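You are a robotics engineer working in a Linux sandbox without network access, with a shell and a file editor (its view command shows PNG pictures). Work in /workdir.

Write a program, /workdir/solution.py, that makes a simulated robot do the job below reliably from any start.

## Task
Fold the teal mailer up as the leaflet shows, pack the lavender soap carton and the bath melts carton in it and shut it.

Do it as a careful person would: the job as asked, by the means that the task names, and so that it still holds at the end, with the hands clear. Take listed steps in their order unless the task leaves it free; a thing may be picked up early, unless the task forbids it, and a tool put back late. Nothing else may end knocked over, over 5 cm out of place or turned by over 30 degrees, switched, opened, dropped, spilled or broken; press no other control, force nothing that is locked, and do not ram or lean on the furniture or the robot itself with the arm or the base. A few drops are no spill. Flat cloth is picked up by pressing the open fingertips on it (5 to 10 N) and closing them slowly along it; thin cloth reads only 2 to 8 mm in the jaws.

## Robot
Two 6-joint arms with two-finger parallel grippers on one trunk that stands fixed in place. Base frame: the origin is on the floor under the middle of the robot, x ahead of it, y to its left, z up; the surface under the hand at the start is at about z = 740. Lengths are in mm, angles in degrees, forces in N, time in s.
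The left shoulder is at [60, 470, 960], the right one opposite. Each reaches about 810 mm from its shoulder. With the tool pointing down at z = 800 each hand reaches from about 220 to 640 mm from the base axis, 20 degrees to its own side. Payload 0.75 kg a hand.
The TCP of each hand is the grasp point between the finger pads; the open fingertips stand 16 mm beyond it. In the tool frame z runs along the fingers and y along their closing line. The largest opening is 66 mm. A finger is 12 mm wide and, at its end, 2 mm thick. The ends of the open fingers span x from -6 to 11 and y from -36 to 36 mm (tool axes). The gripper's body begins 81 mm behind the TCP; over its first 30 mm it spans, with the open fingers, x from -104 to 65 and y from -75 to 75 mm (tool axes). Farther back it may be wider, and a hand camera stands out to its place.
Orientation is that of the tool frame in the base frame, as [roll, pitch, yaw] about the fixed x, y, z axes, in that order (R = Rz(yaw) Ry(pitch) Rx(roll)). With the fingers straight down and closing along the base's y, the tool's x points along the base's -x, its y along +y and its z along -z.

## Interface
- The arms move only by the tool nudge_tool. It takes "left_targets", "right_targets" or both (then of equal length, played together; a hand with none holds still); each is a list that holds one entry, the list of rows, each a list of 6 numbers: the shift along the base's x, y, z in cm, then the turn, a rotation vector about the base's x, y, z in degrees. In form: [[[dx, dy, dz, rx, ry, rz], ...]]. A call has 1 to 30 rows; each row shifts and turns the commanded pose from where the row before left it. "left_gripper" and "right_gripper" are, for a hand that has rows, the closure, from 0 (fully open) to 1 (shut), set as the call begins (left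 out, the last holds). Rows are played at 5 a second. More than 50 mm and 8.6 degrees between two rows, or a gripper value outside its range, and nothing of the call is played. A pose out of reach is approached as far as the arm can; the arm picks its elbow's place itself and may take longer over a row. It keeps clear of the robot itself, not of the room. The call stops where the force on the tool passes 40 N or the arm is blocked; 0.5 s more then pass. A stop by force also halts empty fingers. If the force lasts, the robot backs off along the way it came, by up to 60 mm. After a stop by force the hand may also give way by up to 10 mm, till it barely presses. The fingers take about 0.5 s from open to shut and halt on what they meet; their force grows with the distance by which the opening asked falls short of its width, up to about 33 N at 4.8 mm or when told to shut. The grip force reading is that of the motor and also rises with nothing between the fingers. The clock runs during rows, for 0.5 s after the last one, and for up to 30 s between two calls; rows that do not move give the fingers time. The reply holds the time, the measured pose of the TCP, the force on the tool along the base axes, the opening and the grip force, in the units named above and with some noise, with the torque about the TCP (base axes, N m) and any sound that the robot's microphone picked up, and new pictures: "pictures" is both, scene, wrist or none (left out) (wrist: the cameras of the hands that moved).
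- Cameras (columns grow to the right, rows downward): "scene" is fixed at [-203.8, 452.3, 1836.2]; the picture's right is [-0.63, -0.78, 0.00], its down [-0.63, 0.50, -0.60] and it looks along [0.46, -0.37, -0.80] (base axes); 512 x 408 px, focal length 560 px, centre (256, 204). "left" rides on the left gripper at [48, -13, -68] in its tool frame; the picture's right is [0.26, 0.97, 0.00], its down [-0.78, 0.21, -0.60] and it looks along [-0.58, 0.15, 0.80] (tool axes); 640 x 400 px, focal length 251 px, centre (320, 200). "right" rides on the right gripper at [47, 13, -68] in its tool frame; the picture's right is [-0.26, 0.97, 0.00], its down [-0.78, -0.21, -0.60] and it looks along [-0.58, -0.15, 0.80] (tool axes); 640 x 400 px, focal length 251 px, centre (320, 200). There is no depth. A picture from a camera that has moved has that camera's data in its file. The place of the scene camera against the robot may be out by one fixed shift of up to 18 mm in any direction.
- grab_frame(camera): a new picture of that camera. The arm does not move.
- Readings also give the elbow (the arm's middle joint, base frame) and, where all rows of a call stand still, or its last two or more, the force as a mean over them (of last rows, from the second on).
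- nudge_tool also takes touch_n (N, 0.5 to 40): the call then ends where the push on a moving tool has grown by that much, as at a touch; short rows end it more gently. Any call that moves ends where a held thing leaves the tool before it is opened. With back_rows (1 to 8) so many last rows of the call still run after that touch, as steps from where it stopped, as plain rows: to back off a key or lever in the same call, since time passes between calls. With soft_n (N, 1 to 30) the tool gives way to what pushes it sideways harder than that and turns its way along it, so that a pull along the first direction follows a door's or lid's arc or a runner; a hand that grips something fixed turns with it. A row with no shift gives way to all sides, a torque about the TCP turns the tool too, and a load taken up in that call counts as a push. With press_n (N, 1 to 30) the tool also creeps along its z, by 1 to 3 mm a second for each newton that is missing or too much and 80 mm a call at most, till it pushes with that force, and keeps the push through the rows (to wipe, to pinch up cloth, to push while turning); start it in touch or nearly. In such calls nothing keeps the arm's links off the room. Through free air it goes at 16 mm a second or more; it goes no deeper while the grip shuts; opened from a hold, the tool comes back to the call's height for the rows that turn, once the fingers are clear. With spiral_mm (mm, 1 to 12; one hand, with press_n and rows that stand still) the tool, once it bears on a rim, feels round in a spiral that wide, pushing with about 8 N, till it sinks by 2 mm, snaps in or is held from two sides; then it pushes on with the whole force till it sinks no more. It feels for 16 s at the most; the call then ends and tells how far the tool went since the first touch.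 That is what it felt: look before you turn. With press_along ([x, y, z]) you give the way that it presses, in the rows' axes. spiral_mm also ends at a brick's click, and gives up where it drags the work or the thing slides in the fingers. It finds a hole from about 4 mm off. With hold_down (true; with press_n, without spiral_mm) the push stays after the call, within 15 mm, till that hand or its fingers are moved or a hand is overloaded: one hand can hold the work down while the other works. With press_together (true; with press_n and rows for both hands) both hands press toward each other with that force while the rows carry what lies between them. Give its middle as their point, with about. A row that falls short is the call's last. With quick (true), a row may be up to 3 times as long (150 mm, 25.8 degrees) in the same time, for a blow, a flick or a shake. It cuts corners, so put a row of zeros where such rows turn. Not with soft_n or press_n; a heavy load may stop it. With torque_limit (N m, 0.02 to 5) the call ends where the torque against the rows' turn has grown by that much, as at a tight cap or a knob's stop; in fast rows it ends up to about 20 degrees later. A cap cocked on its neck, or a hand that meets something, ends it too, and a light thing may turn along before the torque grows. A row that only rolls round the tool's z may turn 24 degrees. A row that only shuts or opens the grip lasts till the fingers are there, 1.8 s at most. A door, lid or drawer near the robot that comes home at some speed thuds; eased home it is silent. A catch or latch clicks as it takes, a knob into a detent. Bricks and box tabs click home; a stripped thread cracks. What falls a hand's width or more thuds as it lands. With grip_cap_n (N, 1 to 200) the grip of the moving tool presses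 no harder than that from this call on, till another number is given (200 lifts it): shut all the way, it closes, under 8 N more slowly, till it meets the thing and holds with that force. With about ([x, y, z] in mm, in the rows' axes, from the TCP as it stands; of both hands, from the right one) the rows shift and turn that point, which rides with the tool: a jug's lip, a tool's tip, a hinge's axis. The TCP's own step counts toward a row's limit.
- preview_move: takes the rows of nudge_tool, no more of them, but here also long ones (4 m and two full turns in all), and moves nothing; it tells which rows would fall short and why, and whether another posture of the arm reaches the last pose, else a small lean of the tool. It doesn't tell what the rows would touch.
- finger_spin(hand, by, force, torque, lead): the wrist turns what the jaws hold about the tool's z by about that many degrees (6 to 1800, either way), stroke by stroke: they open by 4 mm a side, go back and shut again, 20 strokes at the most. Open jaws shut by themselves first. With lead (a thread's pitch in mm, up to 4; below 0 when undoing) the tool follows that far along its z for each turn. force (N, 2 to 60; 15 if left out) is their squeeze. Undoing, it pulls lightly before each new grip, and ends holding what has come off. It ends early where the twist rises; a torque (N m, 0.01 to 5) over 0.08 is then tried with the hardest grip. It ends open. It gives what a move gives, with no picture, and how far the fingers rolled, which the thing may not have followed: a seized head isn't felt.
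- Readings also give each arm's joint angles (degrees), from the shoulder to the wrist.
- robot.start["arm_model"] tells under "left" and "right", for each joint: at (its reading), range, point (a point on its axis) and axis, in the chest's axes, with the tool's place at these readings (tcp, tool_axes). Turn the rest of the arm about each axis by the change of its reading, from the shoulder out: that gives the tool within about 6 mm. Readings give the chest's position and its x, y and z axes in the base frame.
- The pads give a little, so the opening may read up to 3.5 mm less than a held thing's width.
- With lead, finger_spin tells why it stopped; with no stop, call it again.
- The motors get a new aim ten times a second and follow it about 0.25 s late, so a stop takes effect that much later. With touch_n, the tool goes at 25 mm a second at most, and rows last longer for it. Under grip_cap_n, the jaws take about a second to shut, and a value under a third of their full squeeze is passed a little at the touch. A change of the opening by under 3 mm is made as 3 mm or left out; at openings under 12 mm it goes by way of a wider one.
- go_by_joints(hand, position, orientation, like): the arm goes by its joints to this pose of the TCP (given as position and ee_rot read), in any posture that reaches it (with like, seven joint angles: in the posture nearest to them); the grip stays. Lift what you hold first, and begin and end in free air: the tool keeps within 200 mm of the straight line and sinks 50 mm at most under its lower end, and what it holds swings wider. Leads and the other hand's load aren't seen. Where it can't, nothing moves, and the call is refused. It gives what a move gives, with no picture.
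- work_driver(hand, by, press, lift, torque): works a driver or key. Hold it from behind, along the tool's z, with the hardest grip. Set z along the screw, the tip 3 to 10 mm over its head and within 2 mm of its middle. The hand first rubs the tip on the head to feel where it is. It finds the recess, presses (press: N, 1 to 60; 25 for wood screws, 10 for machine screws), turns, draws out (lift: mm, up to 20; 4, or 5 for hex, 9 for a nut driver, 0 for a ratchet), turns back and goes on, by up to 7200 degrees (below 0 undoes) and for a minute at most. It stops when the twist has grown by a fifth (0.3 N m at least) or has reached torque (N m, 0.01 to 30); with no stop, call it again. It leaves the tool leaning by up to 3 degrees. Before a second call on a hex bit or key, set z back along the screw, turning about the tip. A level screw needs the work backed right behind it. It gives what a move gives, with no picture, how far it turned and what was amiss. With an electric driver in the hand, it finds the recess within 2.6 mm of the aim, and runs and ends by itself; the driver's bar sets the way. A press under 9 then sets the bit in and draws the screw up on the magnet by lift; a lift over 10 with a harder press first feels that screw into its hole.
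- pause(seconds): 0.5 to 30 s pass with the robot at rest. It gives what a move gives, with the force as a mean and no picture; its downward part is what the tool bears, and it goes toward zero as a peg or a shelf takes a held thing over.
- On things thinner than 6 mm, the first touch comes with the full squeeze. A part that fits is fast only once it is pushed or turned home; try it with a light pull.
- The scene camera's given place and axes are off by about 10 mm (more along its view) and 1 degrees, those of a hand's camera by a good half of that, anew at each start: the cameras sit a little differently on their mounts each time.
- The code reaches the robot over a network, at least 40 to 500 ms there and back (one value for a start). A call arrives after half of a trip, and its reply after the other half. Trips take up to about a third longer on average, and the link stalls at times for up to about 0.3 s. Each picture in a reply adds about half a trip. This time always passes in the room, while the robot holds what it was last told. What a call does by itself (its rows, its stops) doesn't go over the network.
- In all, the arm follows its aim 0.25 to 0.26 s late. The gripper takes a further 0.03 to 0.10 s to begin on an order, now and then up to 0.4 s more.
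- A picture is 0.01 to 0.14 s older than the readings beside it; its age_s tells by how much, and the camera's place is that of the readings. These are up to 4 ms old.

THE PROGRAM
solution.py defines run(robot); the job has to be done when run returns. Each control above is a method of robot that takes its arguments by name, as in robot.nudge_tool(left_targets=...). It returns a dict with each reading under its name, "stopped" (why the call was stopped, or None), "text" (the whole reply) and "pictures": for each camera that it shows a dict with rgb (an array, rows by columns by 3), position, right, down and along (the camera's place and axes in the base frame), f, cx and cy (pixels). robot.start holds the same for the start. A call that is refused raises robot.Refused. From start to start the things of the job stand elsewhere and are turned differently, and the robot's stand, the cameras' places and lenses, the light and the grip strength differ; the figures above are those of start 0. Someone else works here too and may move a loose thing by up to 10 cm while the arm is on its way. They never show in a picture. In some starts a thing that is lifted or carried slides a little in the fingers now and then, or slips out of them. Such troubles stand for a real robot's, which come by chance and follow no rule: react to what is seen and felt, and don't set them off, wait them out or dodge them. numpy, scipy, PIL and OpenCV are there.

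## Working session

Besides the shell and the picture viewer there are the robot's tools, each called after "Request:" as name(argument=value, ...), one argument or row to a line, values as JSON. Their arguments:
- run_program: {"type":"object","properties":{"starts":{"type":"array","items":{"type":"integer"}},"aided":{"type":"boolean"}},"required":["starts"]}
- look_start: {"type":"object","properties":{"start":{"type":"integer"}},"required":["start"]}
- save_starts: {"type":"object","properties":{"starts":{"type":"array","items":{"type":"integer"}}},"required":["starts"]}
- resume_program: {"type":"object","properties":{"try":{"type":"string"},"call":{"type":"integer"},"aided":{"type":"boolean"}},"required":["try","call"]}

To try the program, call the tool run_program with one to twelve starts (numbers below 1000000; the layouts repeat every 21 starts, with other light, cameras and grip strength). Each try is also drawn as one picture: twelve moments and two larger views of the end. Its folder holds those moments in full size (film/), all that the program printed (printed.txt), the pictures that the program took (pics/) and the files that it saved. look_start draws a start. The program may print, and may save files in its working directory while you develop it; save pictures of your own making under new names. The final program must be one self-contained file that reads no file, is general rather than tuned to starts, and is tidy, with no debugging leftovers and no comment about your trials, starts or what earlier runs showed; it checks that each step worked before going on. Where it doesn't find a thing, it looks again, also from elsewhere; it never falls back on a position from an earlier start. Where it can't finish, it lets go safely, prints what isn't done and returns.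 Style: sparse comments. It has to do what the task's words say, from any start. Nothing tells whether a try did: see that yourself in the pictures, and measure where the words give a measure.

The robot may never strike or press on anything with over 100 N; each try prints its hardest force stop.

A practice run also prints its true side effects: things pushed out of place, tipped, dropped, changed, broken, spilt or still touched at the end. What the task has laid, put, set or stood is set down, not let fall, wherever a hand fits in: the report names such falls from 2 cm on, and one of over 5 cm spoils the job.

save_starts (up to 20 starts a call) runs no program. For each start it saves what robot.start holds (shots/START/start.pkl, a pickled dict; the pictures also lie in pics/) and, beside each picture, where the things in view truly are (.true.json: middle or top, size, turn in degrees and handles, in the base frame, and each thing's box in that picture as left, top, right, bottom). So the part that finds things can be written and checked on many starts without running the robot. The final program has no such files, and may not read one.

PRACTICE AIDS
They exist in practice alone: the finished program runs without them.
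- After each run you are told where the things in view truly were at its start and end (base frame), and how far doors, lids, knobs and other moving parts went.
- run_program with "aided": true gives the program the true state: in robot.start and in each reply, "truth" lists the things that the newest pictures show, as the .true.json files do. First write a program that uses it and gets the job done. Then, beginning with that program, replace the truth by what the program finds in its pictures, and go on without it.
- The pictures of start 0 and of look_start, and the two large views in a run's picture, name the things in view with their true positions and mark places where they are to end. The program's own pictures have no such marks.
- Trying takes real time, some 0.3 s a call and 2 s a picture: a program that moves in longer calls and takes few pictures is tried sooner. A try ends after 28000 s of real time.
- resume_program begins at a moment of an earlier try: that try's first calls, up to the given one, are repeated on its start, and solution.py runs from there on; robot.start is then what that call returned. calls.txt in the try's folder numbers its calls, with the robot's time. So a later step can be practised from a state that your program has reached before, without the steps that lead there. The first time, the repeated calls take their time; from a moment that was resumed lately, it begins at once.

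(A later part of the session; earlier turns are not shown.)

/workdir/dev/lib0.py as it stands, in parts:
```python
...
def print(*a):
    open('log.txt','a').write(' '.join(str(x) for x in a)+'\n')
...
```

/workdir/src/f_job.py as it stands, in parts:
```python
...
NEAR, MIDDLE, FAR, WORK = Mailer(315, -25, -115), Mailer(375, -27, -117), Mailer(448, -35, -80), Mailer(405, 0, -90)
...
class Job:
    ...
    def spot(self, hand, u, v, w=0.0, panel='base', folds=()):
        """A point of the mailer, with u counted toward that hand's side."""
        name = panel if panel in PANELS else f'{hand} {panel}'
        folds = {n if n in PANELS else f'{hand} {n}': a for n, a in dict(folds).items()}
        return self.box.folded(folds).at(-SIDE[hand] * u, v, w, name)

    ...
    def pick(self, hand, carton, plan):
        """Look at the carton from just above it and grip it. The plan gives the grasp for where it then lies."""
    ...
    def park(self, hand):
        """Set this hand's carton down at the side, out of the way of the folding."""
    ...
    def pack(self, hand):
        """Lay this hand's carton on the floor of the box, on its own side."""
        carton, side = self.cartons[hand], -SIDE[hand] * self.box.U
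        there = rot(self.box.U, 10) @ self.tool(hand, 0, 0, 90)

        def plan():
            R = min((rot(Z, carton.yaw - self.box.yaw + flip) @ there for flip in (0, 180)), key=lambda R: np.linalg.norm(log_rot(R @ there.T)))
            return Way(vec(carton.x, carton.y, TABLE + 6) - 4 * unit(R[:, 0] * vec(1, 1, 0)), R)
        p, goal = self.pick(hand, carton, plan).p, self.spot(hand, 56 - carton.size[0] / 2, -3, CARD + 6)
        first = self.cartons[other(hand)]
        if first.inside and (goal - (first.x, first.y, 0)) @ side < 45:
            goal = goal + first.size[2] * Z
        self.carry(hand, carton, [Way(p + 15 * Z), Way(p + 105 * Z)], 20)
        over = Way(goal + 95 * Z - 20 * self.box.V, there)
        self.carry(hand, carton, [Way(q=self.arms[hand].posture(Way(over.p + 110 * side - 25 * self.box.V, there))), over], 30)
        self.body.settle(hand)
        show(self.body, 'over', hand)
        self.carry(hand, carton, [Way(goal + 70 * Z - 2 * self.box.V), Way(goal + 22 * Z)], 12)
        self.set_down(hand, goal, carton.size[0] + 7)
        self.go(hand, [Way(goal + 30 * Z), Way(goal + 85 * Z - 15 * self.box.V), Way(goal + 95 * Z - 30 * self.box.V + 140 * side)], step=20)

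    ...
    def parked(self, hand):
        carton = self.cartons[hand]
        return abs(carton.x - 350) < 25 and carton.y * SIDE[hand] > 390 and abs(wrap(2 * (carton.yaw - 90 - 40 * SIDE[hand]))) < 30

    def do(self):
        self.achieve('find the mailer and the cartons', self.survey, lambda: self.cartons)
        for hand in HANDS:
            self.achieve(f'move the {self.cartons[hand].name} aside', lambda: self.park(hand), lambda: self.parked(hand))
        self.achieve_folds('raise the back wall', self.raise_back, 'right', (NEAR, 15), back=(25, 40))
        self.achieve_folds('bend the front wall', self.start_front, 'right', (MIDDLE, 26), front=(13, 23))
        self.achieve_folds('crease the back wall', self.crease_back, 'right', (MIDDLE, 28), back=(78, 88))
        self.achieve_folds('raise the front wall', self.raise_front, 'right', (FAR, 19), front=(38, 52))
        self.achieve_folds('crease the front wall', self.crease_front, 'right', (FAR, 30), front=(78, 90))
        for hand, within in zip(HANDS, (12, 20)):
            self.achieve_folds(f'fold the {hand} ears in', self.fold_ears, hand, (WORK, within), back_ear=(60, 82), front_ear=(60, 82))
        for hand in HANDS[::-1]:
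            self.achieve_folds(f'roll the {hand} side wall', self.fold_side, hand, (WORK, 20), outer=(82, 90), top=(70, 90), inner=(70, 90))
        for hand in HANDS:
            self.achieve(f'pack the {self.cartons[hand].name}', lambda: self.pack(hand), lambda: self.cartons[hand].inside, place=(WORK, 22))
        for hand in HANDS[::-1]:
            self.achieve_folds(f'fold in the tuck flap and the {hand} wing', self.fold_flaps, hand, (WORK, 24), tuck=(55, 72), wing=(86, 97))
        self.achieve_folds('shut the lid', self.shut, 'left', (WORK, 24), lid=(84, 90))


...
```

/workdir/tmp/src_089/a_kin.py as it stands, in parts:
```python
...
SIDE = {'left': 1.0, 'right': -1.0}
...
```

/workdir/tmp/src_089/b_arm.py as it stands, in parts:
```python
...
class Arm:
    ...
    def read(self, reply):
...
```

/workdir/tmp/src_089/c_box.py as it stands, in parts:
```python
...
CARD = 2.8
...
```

```bash
cd /workdir && python3 - <<'E'
p='src/f_job.py'; s=open(p).read()
old="""        p, goal = self.pick(hand, carton, plan).p, self.spot(hand, 56 - carton.size[0] / 2, -3, CARD + 6)
"""
new="""        if not self.parked(hand):
            self.park(hand)
        p, goal = self.pick(hand, carton, plan).p, self.spot(hand, 56 - carton.size[0] / 2, -3, CARD + 6)
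"""
assert old in s; s=s.replace(old,new)
old="""lambda: self.cartons[hand].inside, place=(WORK, 22))"""
new="""lambda: self.cartons[hand].inside, place=(WORK, 22), tries=5)"""
assert old in s; s=s.replace(old,new)
open(p,'w').write(s)
p='dev/dry2.py'; s=open(p).read()
s=s.replace("bad=0\n","""bad=0
_sd=Job.set_down
def sd(self,hand,p,w):
    _sd(self,hand,p,w); c=self.cartons[hand]
    if w==66: c.x,c.y,c.yaw=p[0],p[1],90+40*SIDE[hand]
Job.set_down=sd
""")
open(p,'w').write(s)
E
time python3 dev/dry2.py pack 300
```

```text
pack 0 of 300
real	0m30.231s
user	0m30.332s
sys	0m0.084s
```

```bash
cd /workdir && cp -r src tmp/src_090 && python3 dev/final.py && grep -n '#' solution.py && python3 -m pyflakes solution.py 2>&1 | head; python3 -c "import solution; print('ok')"
```

```text
1553 lines, widest 151
64:# ---------------------------------------------------------------- arm model
125:# ---------------------------------------------------------------- motion
318:# ---------------------------------------------------------------- the mailer
319:# Box frame: u to the right, v toward the lid, w up from the table. Outlines are those of the flat blank.
420:# ---------------------------------------------------------------- seeing
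755:# ---------------------------------------------------------------- the job
python3.13: No module named pyflakes
ok
```

Request:
run_program(
  starts=[100,101,102,103,104,105,106,107,108,109],
  aided=false,
)

```text
start 100: the program ran to its end; ended at 1359 s after 729 calls; force stops 0; side effects: none; picture: runs/090_start100/film.png
truly, at the start (base frame, mm): teal mailer middle [327.0, 35.0, 741.0], turned -122.0 degrees; lavender soap carton middle [380.0, 497.0, 749.0], turned -108.0 degrees; teal mailer inside top [330.0, 33.0, 743.0], turned -122.0 degrees; bath melts carton middle [393.0, -262.0, 749.0], turned 37.0 degrees; teal mailer right back ear middle [339.0, -109.0, 741.0], turned to 0.0 degrees (shut 90.0, open 0.0); teal mailer right outer wall middle [260.0, -71.0, 741.0], turned to -0.0 degrees (shut 90.0, open 0.0); teal mailer right wall top middle [241.0, -100.0, 741.0], turned to 0.0 degrees (shut 90.0, open 0.0); teal mailer back wall middle [401.0, -12.0, 741.0], turned to -0.0 degrees (shut 90.0, open 0.0); teal mailer right lid wing middle [418.0, -147.0, 741.0], turned to 0.0 degrees (shut 90.0, open 0.0); teal mailer right inner wall middle [223.0, -129.0, 741.0], turned to 0.0 degrees (shut 90.0, open 0.0); teal mailer lid middle [474.0, -58.0, 741.0], turned to -0.0 degrees (shut 90.0, open 0.0); teal mailer right front ear middle [192.0, -16.0, 741.0], turned to -0.0 degrees (shut 90.0, open 0.0); teal mailer left inner wall middle [431.0, 199.0, 741.0], turned to 0.0 degrees (shut 90.0, open 0.0); teal mailer front wall middle [253.0, 82.0, 741.0], turned to 0.0 degrees (shut 90.0, open 0.0); teal mailer left wall top middle [412.0, 170.0, 741.0], turned to 0.0 degrees (shut 90.0, open 0.0); teal mailer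 tuck flap middle [544.0, -102.0, 741.0], turned to -0.0 degrees (shut 90.0, open 0.0)
truly, at the end (base frame, mm): teal mailer left wall top middle [398.0, 93.0, 804.0], turned to 93.2 degrees (shut 90.0, open 0.0); teal mailer right wall top middle [414.0, -86.0, 804.0], turned to 92.2 degrees (shut 90.0, open 0.0); teal mailer right outer wall middle [415.0, -90.0, 773.0], turned to 89.6 degrees (shut 90.0, open 0.0); teal mailer left outer wall middle [397.0, 97.0, 773.0], turned to 89.6 degrees (shut 90.0, open 0.0); teal mailer right lid wing middle [414.0, -74.0, 779.0], turned to 99.9 degrees (shut 90.0, open 0.0); teal mailer left lid wing middle [400.0, 82.0, 779.0], turned to 98.0 degrees (shut 90.0, open 0.0); teal mailer right inner wall middle [414.0, -83.0, 773.0], turned to 87.2 degrees (shut 90.0, open 0.0); teal mailer left inner wall middle [398.0, 90.0, 773.0], turned to 86.1 degrees (shut 90.0, open 0.0); teal mailer lid middle [406.0, 4.0, 802.0], turned to 91.2 degrees (shut 90.0, open 0.0); teal mailer front wall middle [349.0, -2.0, 773.0], turned to 89.2 degrees (shut 90.0, open 0.0); teal mailer tuck flap middle [352.0, -2.0, 772.0], turned to 88.4 degrees (shut 90.0, open 0.0); teal mailer back wall middle [462.0, 9.0, 773.0], turned to 91.2 degrees (shut 90.0, open 0.0)
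truly, parts that move: teal mailer right back ear turns from 90 (shut) to 0 (open) degrees: 0 at the start, -42.9 to 141.9 on the way, 89.5 at the end; teal mailer right outer wall turns from 90 (shut) to 0 (open) degrees: -0 at the start, -0 to 90.5 on the way, 89.6 at the end; teal mailer right wall top turns from 90 (shut) to 0 (open) degrees: 0 at the start, -0.1 to 97 on the way, 92.2 at the end; teal mailer back wall turns from 90 (shut) to 0 (open) degrees: -0 at the start, -0 to 152.1 on the way, 91.2 at the end; teal mailer right lid wing turns from 90 (shut) to 0 (open) degrees: 0 at the start, -8.1 to 170.9 on the way, 99.9 at the end; teal mailer right inner wall turns from 90 (shut) to 0 (open) degrees: 0 at the start, 0 to 108.3 on the way, 87.2 at the end; teal mailer lid turns from 90 (shut) to 0 (open) degrees: -0 at the start, -4 to 91.2 on the way, 91.2 at the end; teal mailer right front ear turns from 90 (shut) to 0 (open) degrees: -0 at the start, -27.8 to 137 on the way, 89.5 at the end
The mailer is folded up, packed and shut.

start 101: the program ran to its end; ended at 1401 s after 767 calls; force stops 0; side effects: none; picture: runs/090_start101/film.png
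truly, at the start (base frame, mm): teal mailer middle [308.0, -80.0, 741.0], turned -70.0 degrees; lavender soap carton middle [481.0, 200.0, 749.0], turned -11.0 degrees; teal mailer inside top [312.0, -79.0, 743.0], turned -70.0 degrees; bath melts carton middle [383.0, -400.0, 749.0], turned 9.0 degrees; teal mailer left back ear middle [349.0, 58.0, 741.0], turned to 0.0 degrees (shut 90.0, open 0.0); teal mailer left lid wing middle [435.0, 79.0, 741.0], turned to 0.0 degrees (shut 90.0, open 0.0); teal mailer left outer wall middle [265.0, 37.0, 741.0], turned to -0.0 degrees (shut 90.0, open 0.0); teal mailer left wall top middle [253.0, 70.0, 741.0], turned to 0.0 degrees (shut 90.0, open 0.0); teal mailer back wall middle [391.0, -49.0, 741.0], turned to -0.0 degrees (shut 90.0, open 0.0); teal mailer left inner wall middle [241.0, 102.0, 741.0], turned to 0.0 degrees (shut 90.0, open 0.0); teal mailer lid middle [472.0, -19.0, 741.0], turned to -0.0 degrees (shut 90.0, open 0.0); teal mailer left front ear middle [187.0, -3.0, 741.0], turned to -0.0 degrees (shut 90.0, open 0.0); teal mailer right wall top middle [364.0, -230.0, 741.0], turned to 0.0 degrees (shut 90.0, open 0.0); teal mailer right outer wall middle [352.0, -197.0, 741.0], turned to -0.0 degrees (shut 90.0, open 0.0); teal mailer right inner wall middle [376.0, -262.0, 741.0], turned to 0.0 degrees (shut 90.0, open 0.0); teal mailer tuck flap middle [549.0, 9.0, 741.0], turned to -0.0 degrees (shut 90.0, open 0.0)
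truly, at the end (base frame, mm): teal mailer right wall top middle [412.0, -106.0, 805.0], turned to 89.3 degrees (shut 90.0, open 0.0); teal mailer left wall top middle [410.0, 74.0, 804.0], turned to 92.5 degrees (shut 90.0, open 0.0); teal mailer right lid wing middle [412.0, -94.0, 779.0], turned to 100.0 degrees (shut 90.0, open 0.0); teal mailer right outer wall middle [412.0, -109.0, 773.0], turned to 89.6 degrees (shut 90.0, open 0.0); teal mailer right inner wall middle [411.0, -102.0, 774.0], turned to 90.0 degrees (shut 90.0, open 0.0); teal mailer left outer wall middle [410.0, 78.0, 773.0], turned to 89.6 degrees (shut 90.0, open 0.0); teal mailer left lid wing middle [411.0, 63.0, 779.0], turned to 97.3 degrees (shut 90.0, open 0.0); teal mailer left inner wall middle [410.0, 71.0, 773.0], turned to 86.9 degrees (shut 90.0, open 0.0); teal mailer lid middle [411.0, -16.0, 802.0], turned to 91.2 degrees (shut 90.0, open 0.0); teal mailer front wall middle [354.0, -16.0, 773.0], turned to 89.2 degrees (shut 90.0, open 0.0); teal mailer tuck flap middle [357.0, -16.0, 772.0], turned to 88.4 degrees (shut 90.0, open 0.0); teal mailer back wall middle [467.0, -15.0, 773.0], turned to 91.2 degrees (shut 90.0, open 0.0)
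truly, parts that move: teal mailer left back ear turns from 90 (shut) to 0 (open) degrees: 0 at the start, -37.1 to 140.3 on the way, 89.5 at the end; teal mailer left lid wing turns from 90 (shut) to 0 (open) degrees: 0 at the start, 0 to 167 on the way, 97.3 at the end; teal mailer left outer wall turns from 90 (shut) to 0 (open) degrees: -0 at the start, -0.6 to 90.4 on the way, 89.6 at the end; teal mailer left wall top turns from 90 (shut) to 0 (open) degrees: 0 at the start, -0.1 to 98.4 on the way, 92.5 at the end; teal mailer back wall turns from 90 (shut) to 0 (open) degrees: -0 at the start, -0 to 150.6 on the way, 91.2 at the end; teal mailer left inner wall turns from 90 (shut) to 0 (open) degrees: 0 at the start, 0 to 108.4 on the way, 86.9 at the end; teal mailer lid turns from 90 (shut) to 0 (open) degrees: -0 at the start, -3.6 to 91.2 on the way, 91.2 at the end; teal mailer left front ear turns from 90 (shut) to 0 (open) degrees: -0 at the start, -26.5 to 143.9 on the way, 89.5 at the end
The mailer is folded up, packed and shut.

start 102: the program ran to its end; ended at 1301 s after 640 calls; force stops 0; side effects: none; picture: runs/090_start102/film.png
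truly, at the start (base frame, mm): teal mailer middle [372.0, -116.0, 741.0], turned -57.0 degrees; lavender soap carton middle [537.0, 125.0, 749.0], turned -45.0 degrees; teal mailer inside top [375.0, -114.0, 743.0], turned -57.0 degrees; bath melts carton middle [421.0, -406.0, 749.0], turned -148.0 degrees; teal mailer left back ear middle [382.0, 27.0, 741.0], turned to 0.0 degrees (shut 90.0, open 0.0); teal mailer left wall top middle [285.0, 18.0, 741.0], turned to 0.0 degrees (shut 90.0, open 0.0); teal mailer left inner wall middle [266.0, 47.0, 741.0], turned to 0.0 degrees (shut 90.0, open 0.0); teal mailer left outer wall middle [304.0, -11.0, 741.0], turned to -0.0 degrees (shut 90.0, open 0.0); teal mailer left lid wing middle [461.0, 67.0, 741.0], turned to 0.0 degrees (shut 90.0, open 0.0); teal mailer back wall middle [446.0, -68.0, 741.0], turned to -0.0 degrees (shut 90.0, open 0.0); teal mailer right inner wall middle [477.0, -279.0, 741.0], turned to 0.0 degrees (shut 90.0, open 0.0); teal mailer right front ear middle [361.0, -260.0, 741.0], turned to -0.0 degrees (shut 90.0, open 0.0); teal mailer left front ear middle [236.0, -67.0, 741.0], turned to -0.0 degrees (shut 90.0, open 0.0); teal mailer right wall top middle [459.0, -250.0, 741.0], turned to 0.0 degrees (shut 90.0, open 0.0); teal mailer lid middle [518.0, -21.0, 741.0], turned to -0.0 degrees (shut 90.0, open 0.0); teal mailer right outer wall middle [440.0, -221.0, 741.0], turned to -0.0 degrees (shut 90.0, open 0.0)
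truly, at the end (base frame, mm): teal mailer middle [411.0, 9.0, 741.0], turned -83.0 degrees; lavender soap carton middle [350.0, 409.0, 749.0], turned -50.0 degrees; teal mailer inside top [415.0, 9.0, 743.0], turned -83.0 degrees; bath melts carton middle [349.0, -413.0, 749.0], turned -130.0 degrees; teal mailer left lid wing middle [460.0, 120.0, 860.0], turned to 0.0 degrees (shut 90.0, open 0.0); teal mailer tuck flap middle [475.0, 16.0, 942.0], turned to 0.6 degrees (shut 90.0, open 0.0); teal mailer right lid wing middle [481.0, -89.0, 860.0], turned to 8.3 degrees (shut 90.0, open 0.0); teal mailer right inner wall middle [423.0, -97.0, 808.0], turned to 72.0 degrees (shut 90.0, open 0.0); teal mailer right wall top middle [426.0, -125.0, 793.0], turned to 36.8 degrees (shut 90.0, open 0.0); teal mailer left front ear middle [367.0, 97.0, 773.0], turned to 82.6 degrees (shut 90.0, open 0.0); teal mailer lid middle [472.0, 16.0, 859.0], turned to 0.7 degrees (shut 90.0, open 0.0); teal mailer right front ear middle [388.0, -87.0, 773.0], turned to 83.7 degrees (shut 90.0, open 0.0); teal mailer left back ear middle [433.0, 105.0, 773.0], turned to 83.1 degrees (shut 90.0, open 0.0); teal mailer right outer wall middle [424.0, -105.0, 766.0], turned to 49.4 degrees (shut 90.0, open 0.0); teal mailer left inner wall middle [388.0, 201.0, 742.0], turned to 0.1 degrees (shut 90.0, open 0.0); teal mailer left wall top middle [392.0, 167.0, 742.0], turned to -0.1 degrees (shut 90.0, open 0.0)
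truly, parts that move: teal mailer left back ear turns from 90 (shut) to 0 (open) degrees: 0 at the start, -51.6 to 142.1 on the way, 83.1 at the end; teal mailer left wall top turns from 90 (shut) to 0 (open) degrees: 0 at the start, -0.1 to 0.4 on the way, -0.1 at the end; teal mailer left inner wall turns from 90 (shut) to 0 (open) degrees: 0 at the start, 0 to 0.1 on the way, 0.1 at the end; teal mailer left outer wall turns from 90 (shut) to 0 (open) degrees: -0 at the start, -0 to 1.8 on the way, 0.2 at the end; teal mailer left lid wing turns from 90 (shut) to 0 (open) degrees: 0 at the start, 0 to 0 on the way, 0 at the end; teal mailer back wall turns from 90 (shut) to 0 (open) degrees: -0 at the start, -0 to 154.5 on the way, 87.2 at the end; teal mailer right inner wall turns from 90 (shut) to 0 (open) degrees: 0 at the start, 0 to 120.7 on the way, 72 at the end; teal mailer right front ear turns from 90 (shut) to 0 (open) degrees: -0 at the start, -46 to 141.5 on the way, 83.7 at the end
Not done: roll the right side wall (it did not work out), and the steps after it.

start 103: the program ran to its end; ended at 1400 s after 807 calls; force stops 0; side effects: none; picture: runs/090_start103/film.png
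truly, at the start (base frame, mm): teal mailer middle [295.0, -127.0, 741.0], turned -102.0 degrees; lavender soap carton middle [327.0, 265.0, 749.0], turned 107.0 degrees; teal mailer inside top [299.0, -128.0, 743.0], turned -102.0 degrees; bath melts carton middle [518.0, -425.0, 749.0], turned 53.0 degrees; teal mailer left inner wall middle [335.0, 63.0, 741.0], turned to 0.0 degrees (shut 90.0, open 0.0); teal mailer left wall top middle [328.0, 29.0, 741.0], turned to 0.0 degrees (shut 90.0, open 0.0); teal mailer left outer wall middle [321.0, -5.0, 741.0], turned to -0.0 degrees (shut 90.0, open 0.0); teal mailer left back ear middle [403.0, -33.0, 741.0], turned to 0.0 degrees (shut 90.0, open 0.0); teal mailer left front ear middle [234.0, 4.0, 741.0], turned to -0.0 degrees (shut 90.0, open 0.0); teal mailer left lid wing middle [488.0, -61.0, 741.0], turned to 0.0 degrees (shut 90.0, open 0.0); teal mailer right back ear middle [355.0, -257.0, 741.0], turned to 0.0 degrees (shut 90.0, open 0.0); teal mailer right lid wing middle [444.0, -266.0, 741.0], turned to 0.0 degrees (shut 90.0, open 0.0); teal mailer right inner wall middle [254.0, -317.0, 741.0], turned to 0.0 degrees (shut 90.0, open 0.0); teal mailer right wall top middle [261.0, -283.0, 741.0], turned to 0.0 degrees (shut 90.0, open 0.0); teal mailer back wall middle [381.0, -145.0, 741.0], turned to -0.0 degrees (shut 90.0, open 0.0); teal mailer right outer wall middle [269.0, -249.0, 741.0], turned to -0.0 degrees (shut 90.0, open 0.0)
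truly, at the end (base frame, mm): teal mailer right wall top middle [400.0, -92.0, 804.0], turned to 91.5 degrees (shut 90.0, open 0.0); teal mailer left wall top middle [402.0, 88.0, 804.0], turned to 93.1 degrees (shut 90.0, open 0.0); teal mailer right lid wing middle [401.0, -81.0, 779.0], turned to 97.8 degrees (shut 90.0, open 0.0); teal mailer right outer wall middle [400.0, -96.0, 773.0], turned to 89.6 degrees (shut 90.0, open 0.0); teal mailer left outer wall middle [402.0, 92.0, 773.0], turned to 89.6 degrees (shut 90.0, open 0.0); teal mailer left lid wing middle [403.0, 77.0, 779.0], turned to 97.7 degrees (shut 90.0, open 0.0); teal mailer right inner wall middle [400.0, -88.0, 773.0], turned to 87.9 degrees (shut 90.0, open 0.0); teal mailer left inner wall middle [402.0, 84.0, 773.0], turned to 86.2 degrees (shut 90.0, open 0.0); teal mailer lid middle [401.0, -2.0, 802.0], turned to 91.2 degrees (shut 90.0, open 0.0); teal mailer front wall middle [344.0, -2.0, 773.0], turned to 89.2 degrees (shut 90.0, open 0.0); teal mailer tuck flap middle [347.0, -2.0, 772.0], turned to 88.4 degrees (shut 90.0, open 0.0); teal mailer back wall middle [457.0, -2.0, 773.0], turned to 91.2 degrees (shut 90.0, open 0.0)
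truly, parts that move: teal mailer left inner wall turns from 90 (shut) to 0 (open) degrees: 0 at the start, 0 to 104.9 on the way, 86.2 at the end; teal mailer left wall top turns from 90 (shut) to 0 (open) degrees: 0 at the start, -0.1 to 98.3 on the way, 93.1 at the end; teal mailer left outer wall turns from 90 (shut) to 0 (open) degrees: -0 at the start, -0.4 to 90.4 on the way, 89.6 at the end; teal mailer left back ear turns from 90 (shut) to 0 (open) degrees: 0 at the start, -33.7 to 140.3 on the way, 89.5 at the end; teal mailer left front ear turns from 90 (shut) to 0 (open) degrees: -0 at the start, -37.9 to 140.5 on the way, 89.5 at the end; teal mailer left lid wing turns from 90 (shut) to 0 (open) degrees: 0 at the start, 0 to 167.2 on the way, 97.7 at the end; teal mailer right back ear turns from 90 (shut) to 0 (open) degrees: 0 at the start, -33.7 to 143 on the way, 89.5 at the end; teal mailer right lid wing turns from 90 (shut) to 0 (open) degrees: 0 at the start, -5.1 to 167.5 on the way, 97.8 at the end
The mailer is folded up, packed and shut.

start 104: the program ran to its end; ended at 1347 s after 736 calls; force stops 0; side effects: none; picture: runs/090_start104/film.png
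truly, at the start (base frame, mm): teal mailer middle [296.0, -79.0, 741.0], turned -69.0 degrees; lavender soap carton middle [514.0, 170.0, 749.0], turned 142.0 degrees; teal mailer inside top [300.0, -77.0, 743.0], turned -69.0 degrees; bath melts carton middle [507.0, -313.0, 749.0], turned 57.0 degrees; teal mailer right inner wall middle [366.0, -260.0, 741.0], turned to 0.0 degrees (shut 90.0, open 0.0); teal mailer right wall top middle [354.0, -228.0, 741.0], turned to 0.0 degrees (shut 90.0, open 0.0); teal mailer right back ear middle [418.0, -155.0, 741.0], turned to 0.0 degrees (shut 90.0, open 0.0); teal mailer right outer wall middle [341.0, -195.0, 741.0], turned to -0.0 degrees (shut 90.0, open 0.0); teal mailer right lid wing middle [497.0, -114.0, 741.0], turned to 0.0 degrees (shut 90.0, open 0.0); teal mailer right front ear middle [257.0, -217.0, 741.0], turned to -0.0 degrees (shut 90.0, open 0.0); teal mailer left outer wall middle [251.0, 38.0, 741.0], turned to -0.0 degrees (shut 90.0, open 0.0); teal mailer left back ear middle [336.0, 60.0, 741.0], turned to 0.0 degrees (shut 90.0, open 0.0); teal mailer left wall top middle [239.0, 70.0, 741.0], turned to 0.0 degrees (shut 90.0, open 0.0); teal mailer back wall middle [378.0, -47.0, 741.0], turned to -0.0 degrees (shut 90.0, open 0.0); teal mailer left inner wall middle [226.0, 102.0, 741.0], turned to 0.0 degrees (shut 90.0, open 0.0); teal mailer lid middle [459.0, -16.0, 741.0], turned to -0.0 degrees (shut 90.0, open 0.0)
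truly, at the end (base frame, mm): teal mailer right wall top middle [418.0, -106.0, 804.0], turned to 92.4 degrees (shut 90.0, open 0.0); teal mailer left wall top middle [400.0, 73.0, 804.0], turned to 92.0 degrees (shut 90.0, open 0.0); teal mailer right lid wing middle [418.0, -94.0, 779.0], turned to 99.6 degrees (shut 90.0, open 0.0); teal mailer right outer wall middle [419.0, -109.0, 773.0], turned to 89.6 degrees (shut 90.0, open 0.0); teal mailer right inner wall middle [418.0, -102.0, 773.0], turned to 87.0 degrees (shut 90.0, open 0.0); teal mailer left outer wall middle [400.0, 77.0, 773.0], turned to 89.6 degrees (shut 90.0, open 0.0); teal mailer left lid wing middle [402.0, 61.0, 779.0], turned to 100.6 degrees (shut 90.0, open 0.0); teal mailer left inner wall middle [400.0, 70.0, 773.0], turned to 87.3 degrees (shut 90.0, open 0.0); teal mailer lid middle [409.0, -16.0, 802.0], turned to 91.2 degrees (shut 90.0, open 0.0); teal mailer front wall middle [352.0, -22.0, 773.0], turned to 89.2 degrees (shut 90.0, open 0.0); teal mailer tuck flap middle [355.0, -22.0, 772.0], turned to 88.4 degrees (shut 90.0, open 0.0); teal mailer back wall middle [465.0, -11.0, 773.0], turned to 91.2 degrees (shut 90.0, open 0.0)
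truly, parts that move: teal mailer right inner wall turns from 90 (shut) to 0 (open) degrees: 0 at the start, 0 to 101 on the way, 87 at the end; teal mailer right wall top turns from 90 (shut) to 0 (open) degrees: 0 at the start, -0.1 to 98.8 on the way, 92.4 at the end; teal mailer right back ear turns from 90 (shut) to 0 (open) degrees: 0 at the start, -35.5 to 140.6 on the way, 89.5 at the end; teal mailer right outer wall turns from 90 (shut) to 0 (open) degrees: -0 at the start, -0 to 90.4 on the way, 89.6 at the end; teal mailer right lid wing turns from 90 (shut) to 0 (open) degrees: 0 at the start, -7.4 to 168.4 on the way, 99.6 at the end; teal mailer right front ear turns from 90 (shut) to 0 (open) degrees: -0 at the start, -31.5 to 142.5 on the way, 89.5 at the end; teal mailer left outer wall turns from 90 (shut) to 0 (open) degrees: -0 at the start, -0 to 90.4 on the way, 89.6 at the end; teal mailer left back ear turns from 90 (shut) to 0 (open) degrees: 0 at the start, -35.5 to 140.3 on the way, 89.5 at the end
The mailer is folded up, packed and shut.

start 105: the program ran to its end; ended at 1278 s after 724 calls; force stops 0; side effects: none; picture: runs/090_start105/film.png
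truly, at the start (base frame, mm): teal mailer middle [256.0, 21.0, 741.0], turned -76.0 degrees; lavender soap carton middle [407.0, 252.0, 749.0], turned 133.0 degrees; teal mailer inside top [260.0, 22.0, 743.0], turned -76.0 degrees; bath melts carton middle [447.0, -205.0, 749.0], turned -151.0 degrees; teal mailer left back ear middle [311.0, 154.0, 741.0], turned to 0.0 degrees (shut 90.0, open 0.0); teal mailer right wall top middle [295.0, -134.0, 741.0], turned to 0.0 degrees (shut 90.0, open 0.0); teal mailer left lid wing middle [399.0, 166.0, 741.0], turned to 0.0 degrees (shut 90.0, open 0.0); teal mailer right outer wall middle [286.0, -100.0, 741.0], turned to -0.0 degrees (shut 90.0, open 0.0); teal mailer right inner wall middle [303.0, -167.0, 741.0], turned to 0.0 degrees (shut 90.0, open 0.0); teal mailer right back ear middle [368.0, -69.0, 741.0], turned to 0.0 degrees (shut 90.0, open 0.0); teal mailer left outer wall middle [225.0, 142.0, 741.0], turned to -0.0 degrees (shut 90.0, open 0.0); teal mailer left wall top middle [216.0, 176.0, 741.0], turned to 0.0 degrees (shut 90.0, open 0.0); teal mailer back wall middle [341.0, 43.0, 741.0], turned to -0.0 degrees (shut 90.0, open 0.0); teal mailer left inner wall middle [208.0, 209.0, 741.0], turned to 0.0 degrees (shut 90.0, open 0.0); teal mailer lid middle [425.0, 64.0, 741.0], turned to -0.0 degrees (shut 90.0, open 0.0); teal mailer right front ear middle [200.0, -112.0, 741.0], turned to -0.0 degrees (shut 90.0, open 0.0)
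truly, at the end (base frame, mm): teal mailer right wall top middle [414.0, -100.0, 805.0], turned to 88.0 degrees (shut 90.0, open 0.0); teal mailer left wall top middle [407.0, 80.0, 804.0], turned to 93.4 degrees (shut 90.0, open 0.0); teal mailer right lid wing middle [415.0, -88.0, 779.0], turned to 99.7 degrees (shut 90.0, open 0.0); teal mailer right outer wall middle [414.0, -104.0, 773.0], turned to 89.6 degrees (shut 90.0, open 0.0); teal mailer right inner wall middle [414.0, -96.0, 774.0], turned to 91.3 degrees (shut 90.0, open 0.0); teal mailer left outer wall middle [407.0, 83.0, 773.0], turned to 89.6 degrees (shut 90.0, open 0.0); teal mailer left lid wing middle [408.0, 68.0, 779.0], turned to 99.0 degrees (shut 90.0, open 0.0); teal mailer left inner wall middle [407.0, 76.0, 773.0], turned to 85.9 degrees (shut 90.0, open 0.0); teal mailer lid middle [411.0, -10.0, 802.0], turned to 91.2 degrees (shut 90.0, open 0.0); teal mailer front wall middle [354.0, -12.0, 773.0], turned to 89.2 degrees (shut 90.0, open 0.0); teal mailer tuck flap middle [357.0, -12.0, 772.0], turned to 88.4 degrees (shut 90.0, open 0.0); teal mailer back wall middle [466.0, -8.0, 773.0], turned to 91.2 degrees (shut 90.0, open 0.0)
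truly, parts that move: teal mailer left back ear turns from 90 (shut) to 0 (open) degrees: 0 at the start, -42.6 to 138.8 on the way, 89.5 at the end; teal mailer right wall top turns from 90 (shut) to 0 (open) degrees: 0 at the start, -0.1 to 97.7 on the way, 88 at the end; teal mailer left lid wing turns from 90 (shut) to 0 (open) degrees: 0 at the start, 0 to 167.5 on the way, 99 at the end; teal mailer right outer wall turns from 90 (shut) to 0 (open) degrees: -0 at the start, -0 to 90.4 on the way, 89.6 at the end; teal mailer right inner wall turns from 90 (shut) to 0 (open) degrees: 0 at the start, 0 to 110.1 on the way, 91.3 at the end; teal mailer right back ear turns from 90 (shut) to 0 (open) degrees: 0 at the start, -42.6 to 139.9 on the way, 89.5 at the end; teal mailer left outer wall turns from 90 (shut) to 0 (open) degrees: -0 at the start, -0 to 90.4 on the way, 89.6 at the end; teal mailer left wall top turns from 90 (shut) to 0 (open) degrees: 0 at the start, -0.1 to 98.3 on the way, 93.4 at the end
The mailer is folded up, packed and shut.

start 106: the program ran to its end; ended at 1330 s after 717 calls; force stops 0; side effects: none; picture: runs/090_start106/film.png
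truly, at the start (base frame, mm): teal mailer middle [375.0, 124.0, 741.0], turned -87.0 degrees; lavender soap carton middle [542.0, 460.0, 749.0], turned 20.0 degrees; teal mailer inside top [379.0, 124.0, 743.0], turned -87.0 degrees; bath melts carton middle [445.0, -170.0, 749.0], turned 129.0 degrees; teal mailer right wall top middle [384.0, -35.0, 741.0], turned to 0.0 degrees (shut 90.0, open 0.0); teal mailer right outer wall middle [382.0, -1.0, 741.0], turned to -0.0 degrees (shut 90.0, open 0.0); teal mailer right inner wall middle [386.0, -70.0, 741.0], turned to 0.0 degrees (shut 90.0, open 0.0); teal mailer right front ear middle [295.0, 4.0, 741.0], turned to -0.0 degrees (shut 90.0, open 0.0); teal mailer right back ear middle [468.0, 14.0, 741.0], turned to 0.0 degrees (shut 90.0, open 0.0); teal mailer front wall middle [287.0, 119.0, 741.0], turned to 0.0 degrees (shut 90.0, open 0.0); teal mailer back wall middle [463.0, 129.0, 741.0], turned to -0.0 degrees (shut 90.0, open 0.0); teal mailer right lid wing middle [555.0, 29.0, 741.0], turned to 0.0 degrees (shut 90.0, open 0.0); teal mailer lid middle [549.0, 134.0, 741.0], turned to -0.0 degrees (shut 90.0, open 0.0); teal mailer left front ear middle [282.0, 234.0, 741.0], turned to -0.0 degrees (shut 90.0, open 0.0); teal mailer left outer wall middle [368.0, 249.0, 741.0], turned to -0.0 degrees (shut 90.0, open 0.0); teal mailer left back ear middle [455.0, 244.0, 741.0], turned to 0.0 degrees (shut 90.0, open 0.0)
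truly, at the end (base frame, mm): teal mailer right wall top middle [413.0, -94.0, 804.0], turned to 92.7 degrees (shut 90.0, open 0.0); teal mailer left wall top middle [411.0, 86.0, 805.0], turned to 89.5 degrees (shut 90.0, open 0.0); teal mailer right outer wall middle [413.0, -98.0, 773.0], turned to 89.6 degrees (shut 90.0, open 0.0); teal mailer right lid wing middle [414.0, -83.0, 779.0], turned to 97.7 degrees (shut 90.0, open 0.0); teal mailer right inner wall middle [413.0, -91.0, 773.0], turned to 86.6 degrees (shut 90.0, open 0.0); teal mailer left outer wall middle [411.0, 89.0, 773.0], turned to 89.6 degrees (shut 90.0, open 0.0); teal mailer left lid wing middle [412.0, 74.0, 779.0], turned to 99.2 degrees (shut 90.0, open 0.0); teal mailer left inner wall middle [411.0, 82.0, 774.0], turned to 89.9 degrees (shut 90.0, open 0.0); teal mailer lid middle [412.0, -4.0, 802.0], turned to 91.2 degrees (shut 90.0, open 0.0); teal mailer front wall middle [355.0, -5.0, 773.0], turned to 89.2 degrees (shut 90.0, open 0.0); teal mailer tuck flap middle [358.0, -5.0, 772.0], turned to 88.4 degrees (shut 90.0, open 0.0); teal mailer back wall middle [468.0, -3.0, 773.0], turned to 91.2 degrees (shut 90.0, open 0.0)
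truly, parts that move: teal mailer right wall top turns from 90 (shut) to 0 (open) degrees: 0 at the start, -0.1 to 98.5 on the way, 92.7 at the end; teal mailer right outer wall turns from 90 (shut) to 0 (open) degrees: -0 at the start, -0 to 90.4 on the way, 89.6 at the end; teal mailer right inner wall turns from 90 (shut) to 0 (open) degrees: 0 at the start, 0 to 110.3 on the way, 86.6 at the end; teal mailer right front ear turns from 90 (shut) to 0 (open) degrees: -0 at the start, -38.5 to 144.4 on the way, 89.5 at the end; teal mailer right back ear turns from 90 (shut) to 0 (open) degrees: 0 at the start, -35.2 to 139.7 on the way, 89.5 at the end; teal mailer front wall turns from 90 (shut) to 0 (open) degrees: 0 at the start, 0 to 151.2 on the way, 89.2 at the end; teal mailer back wall turns from 90 (shut) to 0 (open) degrees: -0 at the start, -0 to 150.1 on the way, 91.2 at the end; teal mailer right lid wing turns from 90 (shut) to 0 (open) degrees: 0 at the start, -9.7 to 167.1 on the way, 97.7 at the end
The mailer is folded up, packed and shut.

start 107: the program ran to its end; ended at 1379 s after 798 calls; force stops 0; side effects: none; picture: runs/090_start107/film.png
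truly, at the start (base frame, mm): teal mailer middle [350.0, -44.0, 741.0], turned 26.0 degrees; lavender soap carton middle [589.0, 337.0, 749.0], turned -71.0 degrees; teal mailer inside top [348.0, -40.0, 743.0], turned 26.0 degrees; bath melts carton middle [415.0, -281.0, 749.0], turned 41.0 degrees; teal mailer right lid wing middle [367.0, 160.0, 741.0], turned to 0.0 degrees (shut 90.0, open 0.0); teal mailer right back ear middle [415.0, 85.0, 741.0], turned to 0.0 degrees (shut 90.0, open 0.0); teal mailer front wall middle [389.0, -122.0, 741.0], turned to 0.0 degrees (shut 90.0, open 0.0); teal mailer lid middle [273.0, 113.0, 741.0], turned to -0.0 degrees (shut 90.0, open 0.0); teal mailer left front ear middle [285.0, -172.0, 741.0], turned to -0.0 degrees (shut 90.0, open 0.0); teal mailer tuck flap middle [236.0, 187.0, 741.0], turned to -0.0 degrees (shut 90.0, open 0.0); teal mailer back wall middle [311.0, 35.0, 741.0], turned to -0.0 degrees (shut 90.0, open 0.0); teal mailer right outer wall middle [462.0, 12.0, 741.0], turned to -0.0 degrees (shut 90.0, open 0.0); teal mailer right wall top middle [493.0, 27.0, 741.0], turned to 0.0 degrees (shut 90.0, open 0.0); teal mailer right front ear middle [491.0, -71.0, 741.0], turned to -0.0 degrees (shut 90.0, open 0.0); teal mailer right inner wall middle [524.0, 42.0, 741.0], turned to 0.0 degrees (shut 90.0, open 0.0); teal mailer left outer wall middle [238.0, -99.0, 741.0], turned to -0.0 degrees (shut 90.0, open 0.0)
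truly, at the end (base frame, mm): teal mailer right wall top middle [413.0, -94.0, 805.0], turned to 90.4 degrees (shut 90.0, open 0.0); teal mailer left wall top middle [400.0, 86.0, 804.0], turned to 92.5 degrees (shut 90.0, open 0.0); teal mailer right outer wall middle [413.0, -97.0, 773.0], turned to 89.6 degrees (shut 90.0, open 0.0); teal mailer right lid wing middle [413.0, -81.0, 779.0], turned to 100.7 degrees (shut 90.0, open 0.0); teal mailer right inner wall middle [413.0, -90.0, 773.0], turned to 88.9 degrees (shut 90.0, open 0.0); teal mailer left outer wall middle [400.0, 90.0, 773.0], turned to 89.6 degrees (shut 90.0, open 0.0); teal mailer left lid wing middle [402.0, 75.0, 779.0], turned to 96.9 degrees (shut 90.0, open 0.0); teal mailer left inner wall middle [400.0, 82.0, 773.0], turned to 86.9 degrees (shut 90.0, open 0.0); teal mailer lid middle [407.0, -4.0, 802.0], turned to 91.2 degrees (shut 90.0, open 0.0); teal mailer front wall middle [350.0, -8.0, 773.0], turned to 89.2 degrees (shut 90.0, open 0.0); teal mailer tuck flap middle [353.0, -8.0, 772.0], turned to 88.4 degrees (shut 90.0, open 0.0); teal mailer back wall middle [462.0, 0.0, 773.0], turned to 91.2 degrees (shut 90.0, open 0.0)
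truly, parts that move: teal mailer right lid wing turns from 90 (shut) to 0 (open) degrees: 0 at the start, -8.5 to 170 on the way, 100.7 at the end; teal mailer right back ear turns from 90 (shut) to 0 (open) degrees: 0 at the start, -29.3 to 139.5 on the way, 89.5 at the end; teal mailer front wall turns from 90 (shut) to 0 (open) degrees: 0 at the start, 0 to 149.6 on the way, 89.2 at the end; teal mailer lid turns from 90 (shut) to 0 (open) degrees: -0 at the start, -4.5 to 91.2 on the way, 91.2 at the end; teal mailer left front ear turns from 90 (shut) to 0 (open) degrees: -0 at the start, -32.4 to 138.9 on the way, 89.5 at the end; teal mailer tuck flap turns from 90 (shut) to 0 (open) degrees: -0 at the start, -2.8 to 128.2 on the way, 88.4 at the end; teal mailer back wall turns from 90 (shut) to 0 (open) degrees: -0 at the start, -0 to 148.7 on the way, 91.2 at the end; teal mailer right outer wall turns from 90 (shut) to 0 (open) degrees: -0 at the start, -0 to 90.4 on the way, 89.6 at the end
The mailer is folded up, packed and shut.

start 108: the program ran to its end; ended at 1450 s after 687 calls; force stops 0; side effects: none; picture: runs/090_start108/film.png
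truly, at the start (base frame, mm): teal mailer middle [303.0, 68.0, 741.0], turned -90.0 degrees; lavender soap carton middle [456.0, 439.0, 749.0], turned -54.0 degrees; teal mailer inside top [307.0, 68.0, 743.0], turned -90.0 degrees; bath melts carton middle [558.0, -111.0, 749.0], turned 90.0 degrees; teal mailer left inner wall middle [303.0, 262.0, 741.0], turned to 0.0 degrees (shut 90.0, open 0.0); teal mailer left wall top middle [303.0, 228.0, 741.0], turned to 0.0 degrees (shut 90.0, open 0.0); teal mailer left back ear middle [389.0, 183.0, 741.0], turned to 0.0 degrees (shut 90.0, open 0.0); teal mailer left outer wall middle [303.0, 193.0, 741.0], turned to -0.0 degrees (shut 90.0, open 0.0); teal mailer left lid wing middle [478.0, 173.0, 741.0], turned to 0.0 degrees (shut 90.0, open 0.0); teal mailer left front ear middle [216.0, 183.0, 741.0], turned to -0.0 degrees (shut 90.0, open 0.0); teal mailer back wall middle [391.0, 68.0, 741.0], turned to -0.0 degrees (shut 90.0, open 0.0); teal mailer lid middle [477.0, 68.0, 741.0], turned to -0.0 degrees (shut 90.0, open 0.0); teal mailer front wall middle [215.0, 68.0, 741.0], turned to 0.0 degrees (shut 90.0, open 0.0); teal mailer tuck flap middle [560.0, 68.0, 741.0], turned to -0.0 degrees (shut 90.0, open 0.0)
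truly, at the end (base frame, mm): teal mailer left wall top middle [410.0, 93.0, 804.0], turned to 93.1 degrees (shut 90.0, open 0.0); teal mailer right wall top middle [411.0, -88.0, 804.0], turned to 93.8 degrees (shut 90.0, open 0.0); teal mailer left outer wall middle [410.0, 96.0, 773.0], turned to 89.6 degrees (shut 90.0, open 0.0); teal mailer right outer wall middle [411.0, -91.0, 773.0], turned to 89.6 degrees (shut 90.0, open 0.0); teal mailer left lid wing middle [411.0, 80.0, 779.0], turned to 100.3 degrees (shut 90.0, open 0.0); teal mailer right lid wing middle [412.0, -76.0, 779.0], turned to 97.9 degrees (shut 90.0, open 0.0); teal mailer left inner wall middle [410.0, 89.0, 773.0], turned to 86.2 degrees (shut 90.0, open 0.0); teal mailer right inner wall middle [411.0, -84.0, 773.0], turned to 85.6 degrees (shut 90.0, open 0.0); teal mailer lid middle [411.0, 2.0, 802.0], turned to 91.2 degrees (shut 90.0, open 0.0); teal mailer front wall middle [353.0, 2.0, 773.0], turned to 89.2 degrees (shut 90.0, open 0.0); teal mailer tuck flap middle [356.0, 2.0, 772.0], turned to 88.4 degrees (shut 90.0, open 0.0); teal mailer back wall middle [466.0, 3.0, 773.0], turned to 91.2 degrees (shut 90.0, open 0.0); mailer leaflet middle [734.0, 140.0, 873.0], turned -85.0 degrees
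truly, parts that move: teal mailer left inner wall turns from 90 (shut) to 0 (open) degrees: 0 at the start, 0 to 99.2 on the way, 86.2 at the end; teal mailer left wall top turns from 90 (shut) to 0 (open) degrees: 0 at the start, -0.1 to 98.3 on the way, 93.1 at the end; teal mailer left back ear turns from 90 (shut) to 0 (open) degrees: 0 at the start, -35.7 to 144.2 on the way, 89.5 at the end; teal mailer left outer wall turns from 90 (shut) to 0 (open) degrees: -0 at the start, -0 to 90.4 on the way, 89.6 at the end; teal mailer left lid wing turns from 90 (shut) to 0 (open) degrees: 0 at the start, 0 to 168.9 on the way, 100.3 at the end; teal mailer left front ear turns from 90 (shut) to 0 (open) degrees: -0 at the start, -43.2 to 142.3 on the way, 89.5 at the end; teal mailer back wall turns from 90 (shut) to 0 (open) degrees: -0 at the start, -0 to 150.2 on the way, 91.2 at the end; teal mailer lid turns from 90 (shut) to 0 (open) degrees: -0 at the start, -3.4 to 91.2 on the way, 91.2 at the end
The mailer is folded up, packed and shut.

start 109: the program ran to its end; ended at 1613 s after 821 calls; force stops 0; side effects: none; picture: runs/090_start109/film.png
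truly, at the start (base frame, mm): teal mailer middle [394.0, -86.0, 741.0], turned 53.0 degrees; lavender soap carton middle [581.0, 403.0, 749.0], turned -7.0 degrees; teal mailer inside top [391.0, -84.0, 743.0], turned 53.0 degrees; bath melts carton middle [595.0, -174.0, 749.0], turned -72.0 degrees; teal mailer right lid wing middle [317.0, 102.0, 741.0], turned to 0.0 degrees (shut 90.0, open 0.0); teal mailer right back ear middle [393.0, 57.0, 741.0], turned to 0.0 degrees (shut 90.0, open 0.0); teal mailer lid middle [254.0, 18.0, 741.0], turned to -0.0 degrees (shut 90.0, open 0.0); teal mailer back wall middle [323.0, -34.0, 741.0], turned to -0.0 degrees (shut 90.0, open 0.0); teal mailer tuck flap middle [188.0, 67.0, 741.0], turned to -0.0 degrees (shut 90.0, open 0.0); teal mailer right outer wall middle [469.0, 14.0, 741.0], turned to -0.0 degrees (shut 90.0, open 0.0); teal mailer right wall top middle [489.0, 42.0, 741.0], turned to 0.0 degrees (shut 90.0, open 0.0); teal mailer right inner wall middle [510.0, 69.0, 741.0], turned to 0.0 degrees (shut 90.0, open 0.0); teal mailer left lid wing middle [191.0, -67.0, 741.0], turned to 0.0 degrees (shut 90.0, open 0.0); teal mailer right front ear middle [532.0, -46.0, 741.0], turned to -0.0 degrees (shut 90.0, open 0.0); teal mailer left back ear middle [256.0, -127.0, 741.0], turned to 0.0 degrees (shut 90.0, open 0.0); teal mailer front wall middle [464.0, -139.0, 741.0], turned to 0.0 degrees (shut 90.0, open 0.0)
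truly, at the end (base frame, mm): teal mailer left wall top middle [403.0, 79.0, 804.0], turned to 93.5 degrees (shut 90.0, open 0.0); teal mailer right wall top middle [409.0, -102.0, 805.0], turned to 89.5 degrees (shut 90.0, open 0.0); teal mailer left outer wall middle [402.0, 82.0, 773.0], turned to 89.6 degrees (shut 90.0, open 0.0); teal mailer left lid wing middle [404.0, 67.0, 779.0], turned to 99.4 degrees (shut 90.0, open 0.0); teal mailer right lid wing middle [409.0, -90.0, 779.0], turned to 97.3 degrees (shut 90.0, open 0.0); teal mailer right outer wall middle [409.0, -105.0, 773.0], turned to 89.6 degrees (shut 90.0, open 0.0); teal mailer left inner wall middle [403.0, 75.0, 773.0], turned to 85.8 degrees (shut 90.0, open 0.0); teal mailer right inner wall middle [409.0, -98.0, 774.0], turned to 89.8 degrees (shut 90.0, open 0.0); teal mailer lid middle [406.0, -11.0, 802.0], turned to 91.2 degrees (shut 90.0, open 0.0); teal mailer front wall middle [349.0, -13.0, 773.0], turned to 89.2 degrees (shut 90.0, open 0.0); teal mailer tuck flap middle [352.0, -13.0, 772.0], turned to 88.4 degrees (shut 90.0, open 0.0); teal mailer back wall middle [461.0, -9.0, 773.0], turned to 91.2 degrees (shut 90.0, open 0.0)
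truly, parts that move: teal mailer right lid wing turns from 90 (shut) to 0 (open) degrees: 0 at the start, -7.9 to 170.1 on the way, 97.3 at the end; teal mailer right back ear turns from 90 (shut) to 0 (open) degrees: 0 at the start, -43.1 to 139.4 on the way, 89.5 at the end; teal mailer lid turns from 90 (shut) to 0 (open) degrees: -0 at the start, -3.1 to 91.2 on the way, 91.2 at the end; teal mailer back wall turns from 90 (shut) to 0 (open) degrees: -0 at the start, -0 to 152.2 on the way, 91.2 at the end; teal mailer tuck flap turns from 90 (shut) to 0 (open) degrees: -0 at the start, -5.2 to 125.4 on the way, 88.4 at the end; teal mailer right outer wall turns from 90 (shut) to 0 (open) degrees: -0 at the start, -0 to 90.4 on the way, 89.6 at the end; teal mailer right wall top turns from 90 (shut) to 0 (open) degrees: 0 at the start, -0.1 to 98.2 on the way, 89.5 at the end; teal mailer right inner wall turns from 90 (shut) to 0 (open) degrees: 0 at the start, 0 to 110.3 on the way, 89.8 at the end
The mailer is folded up, packed and shut.
```

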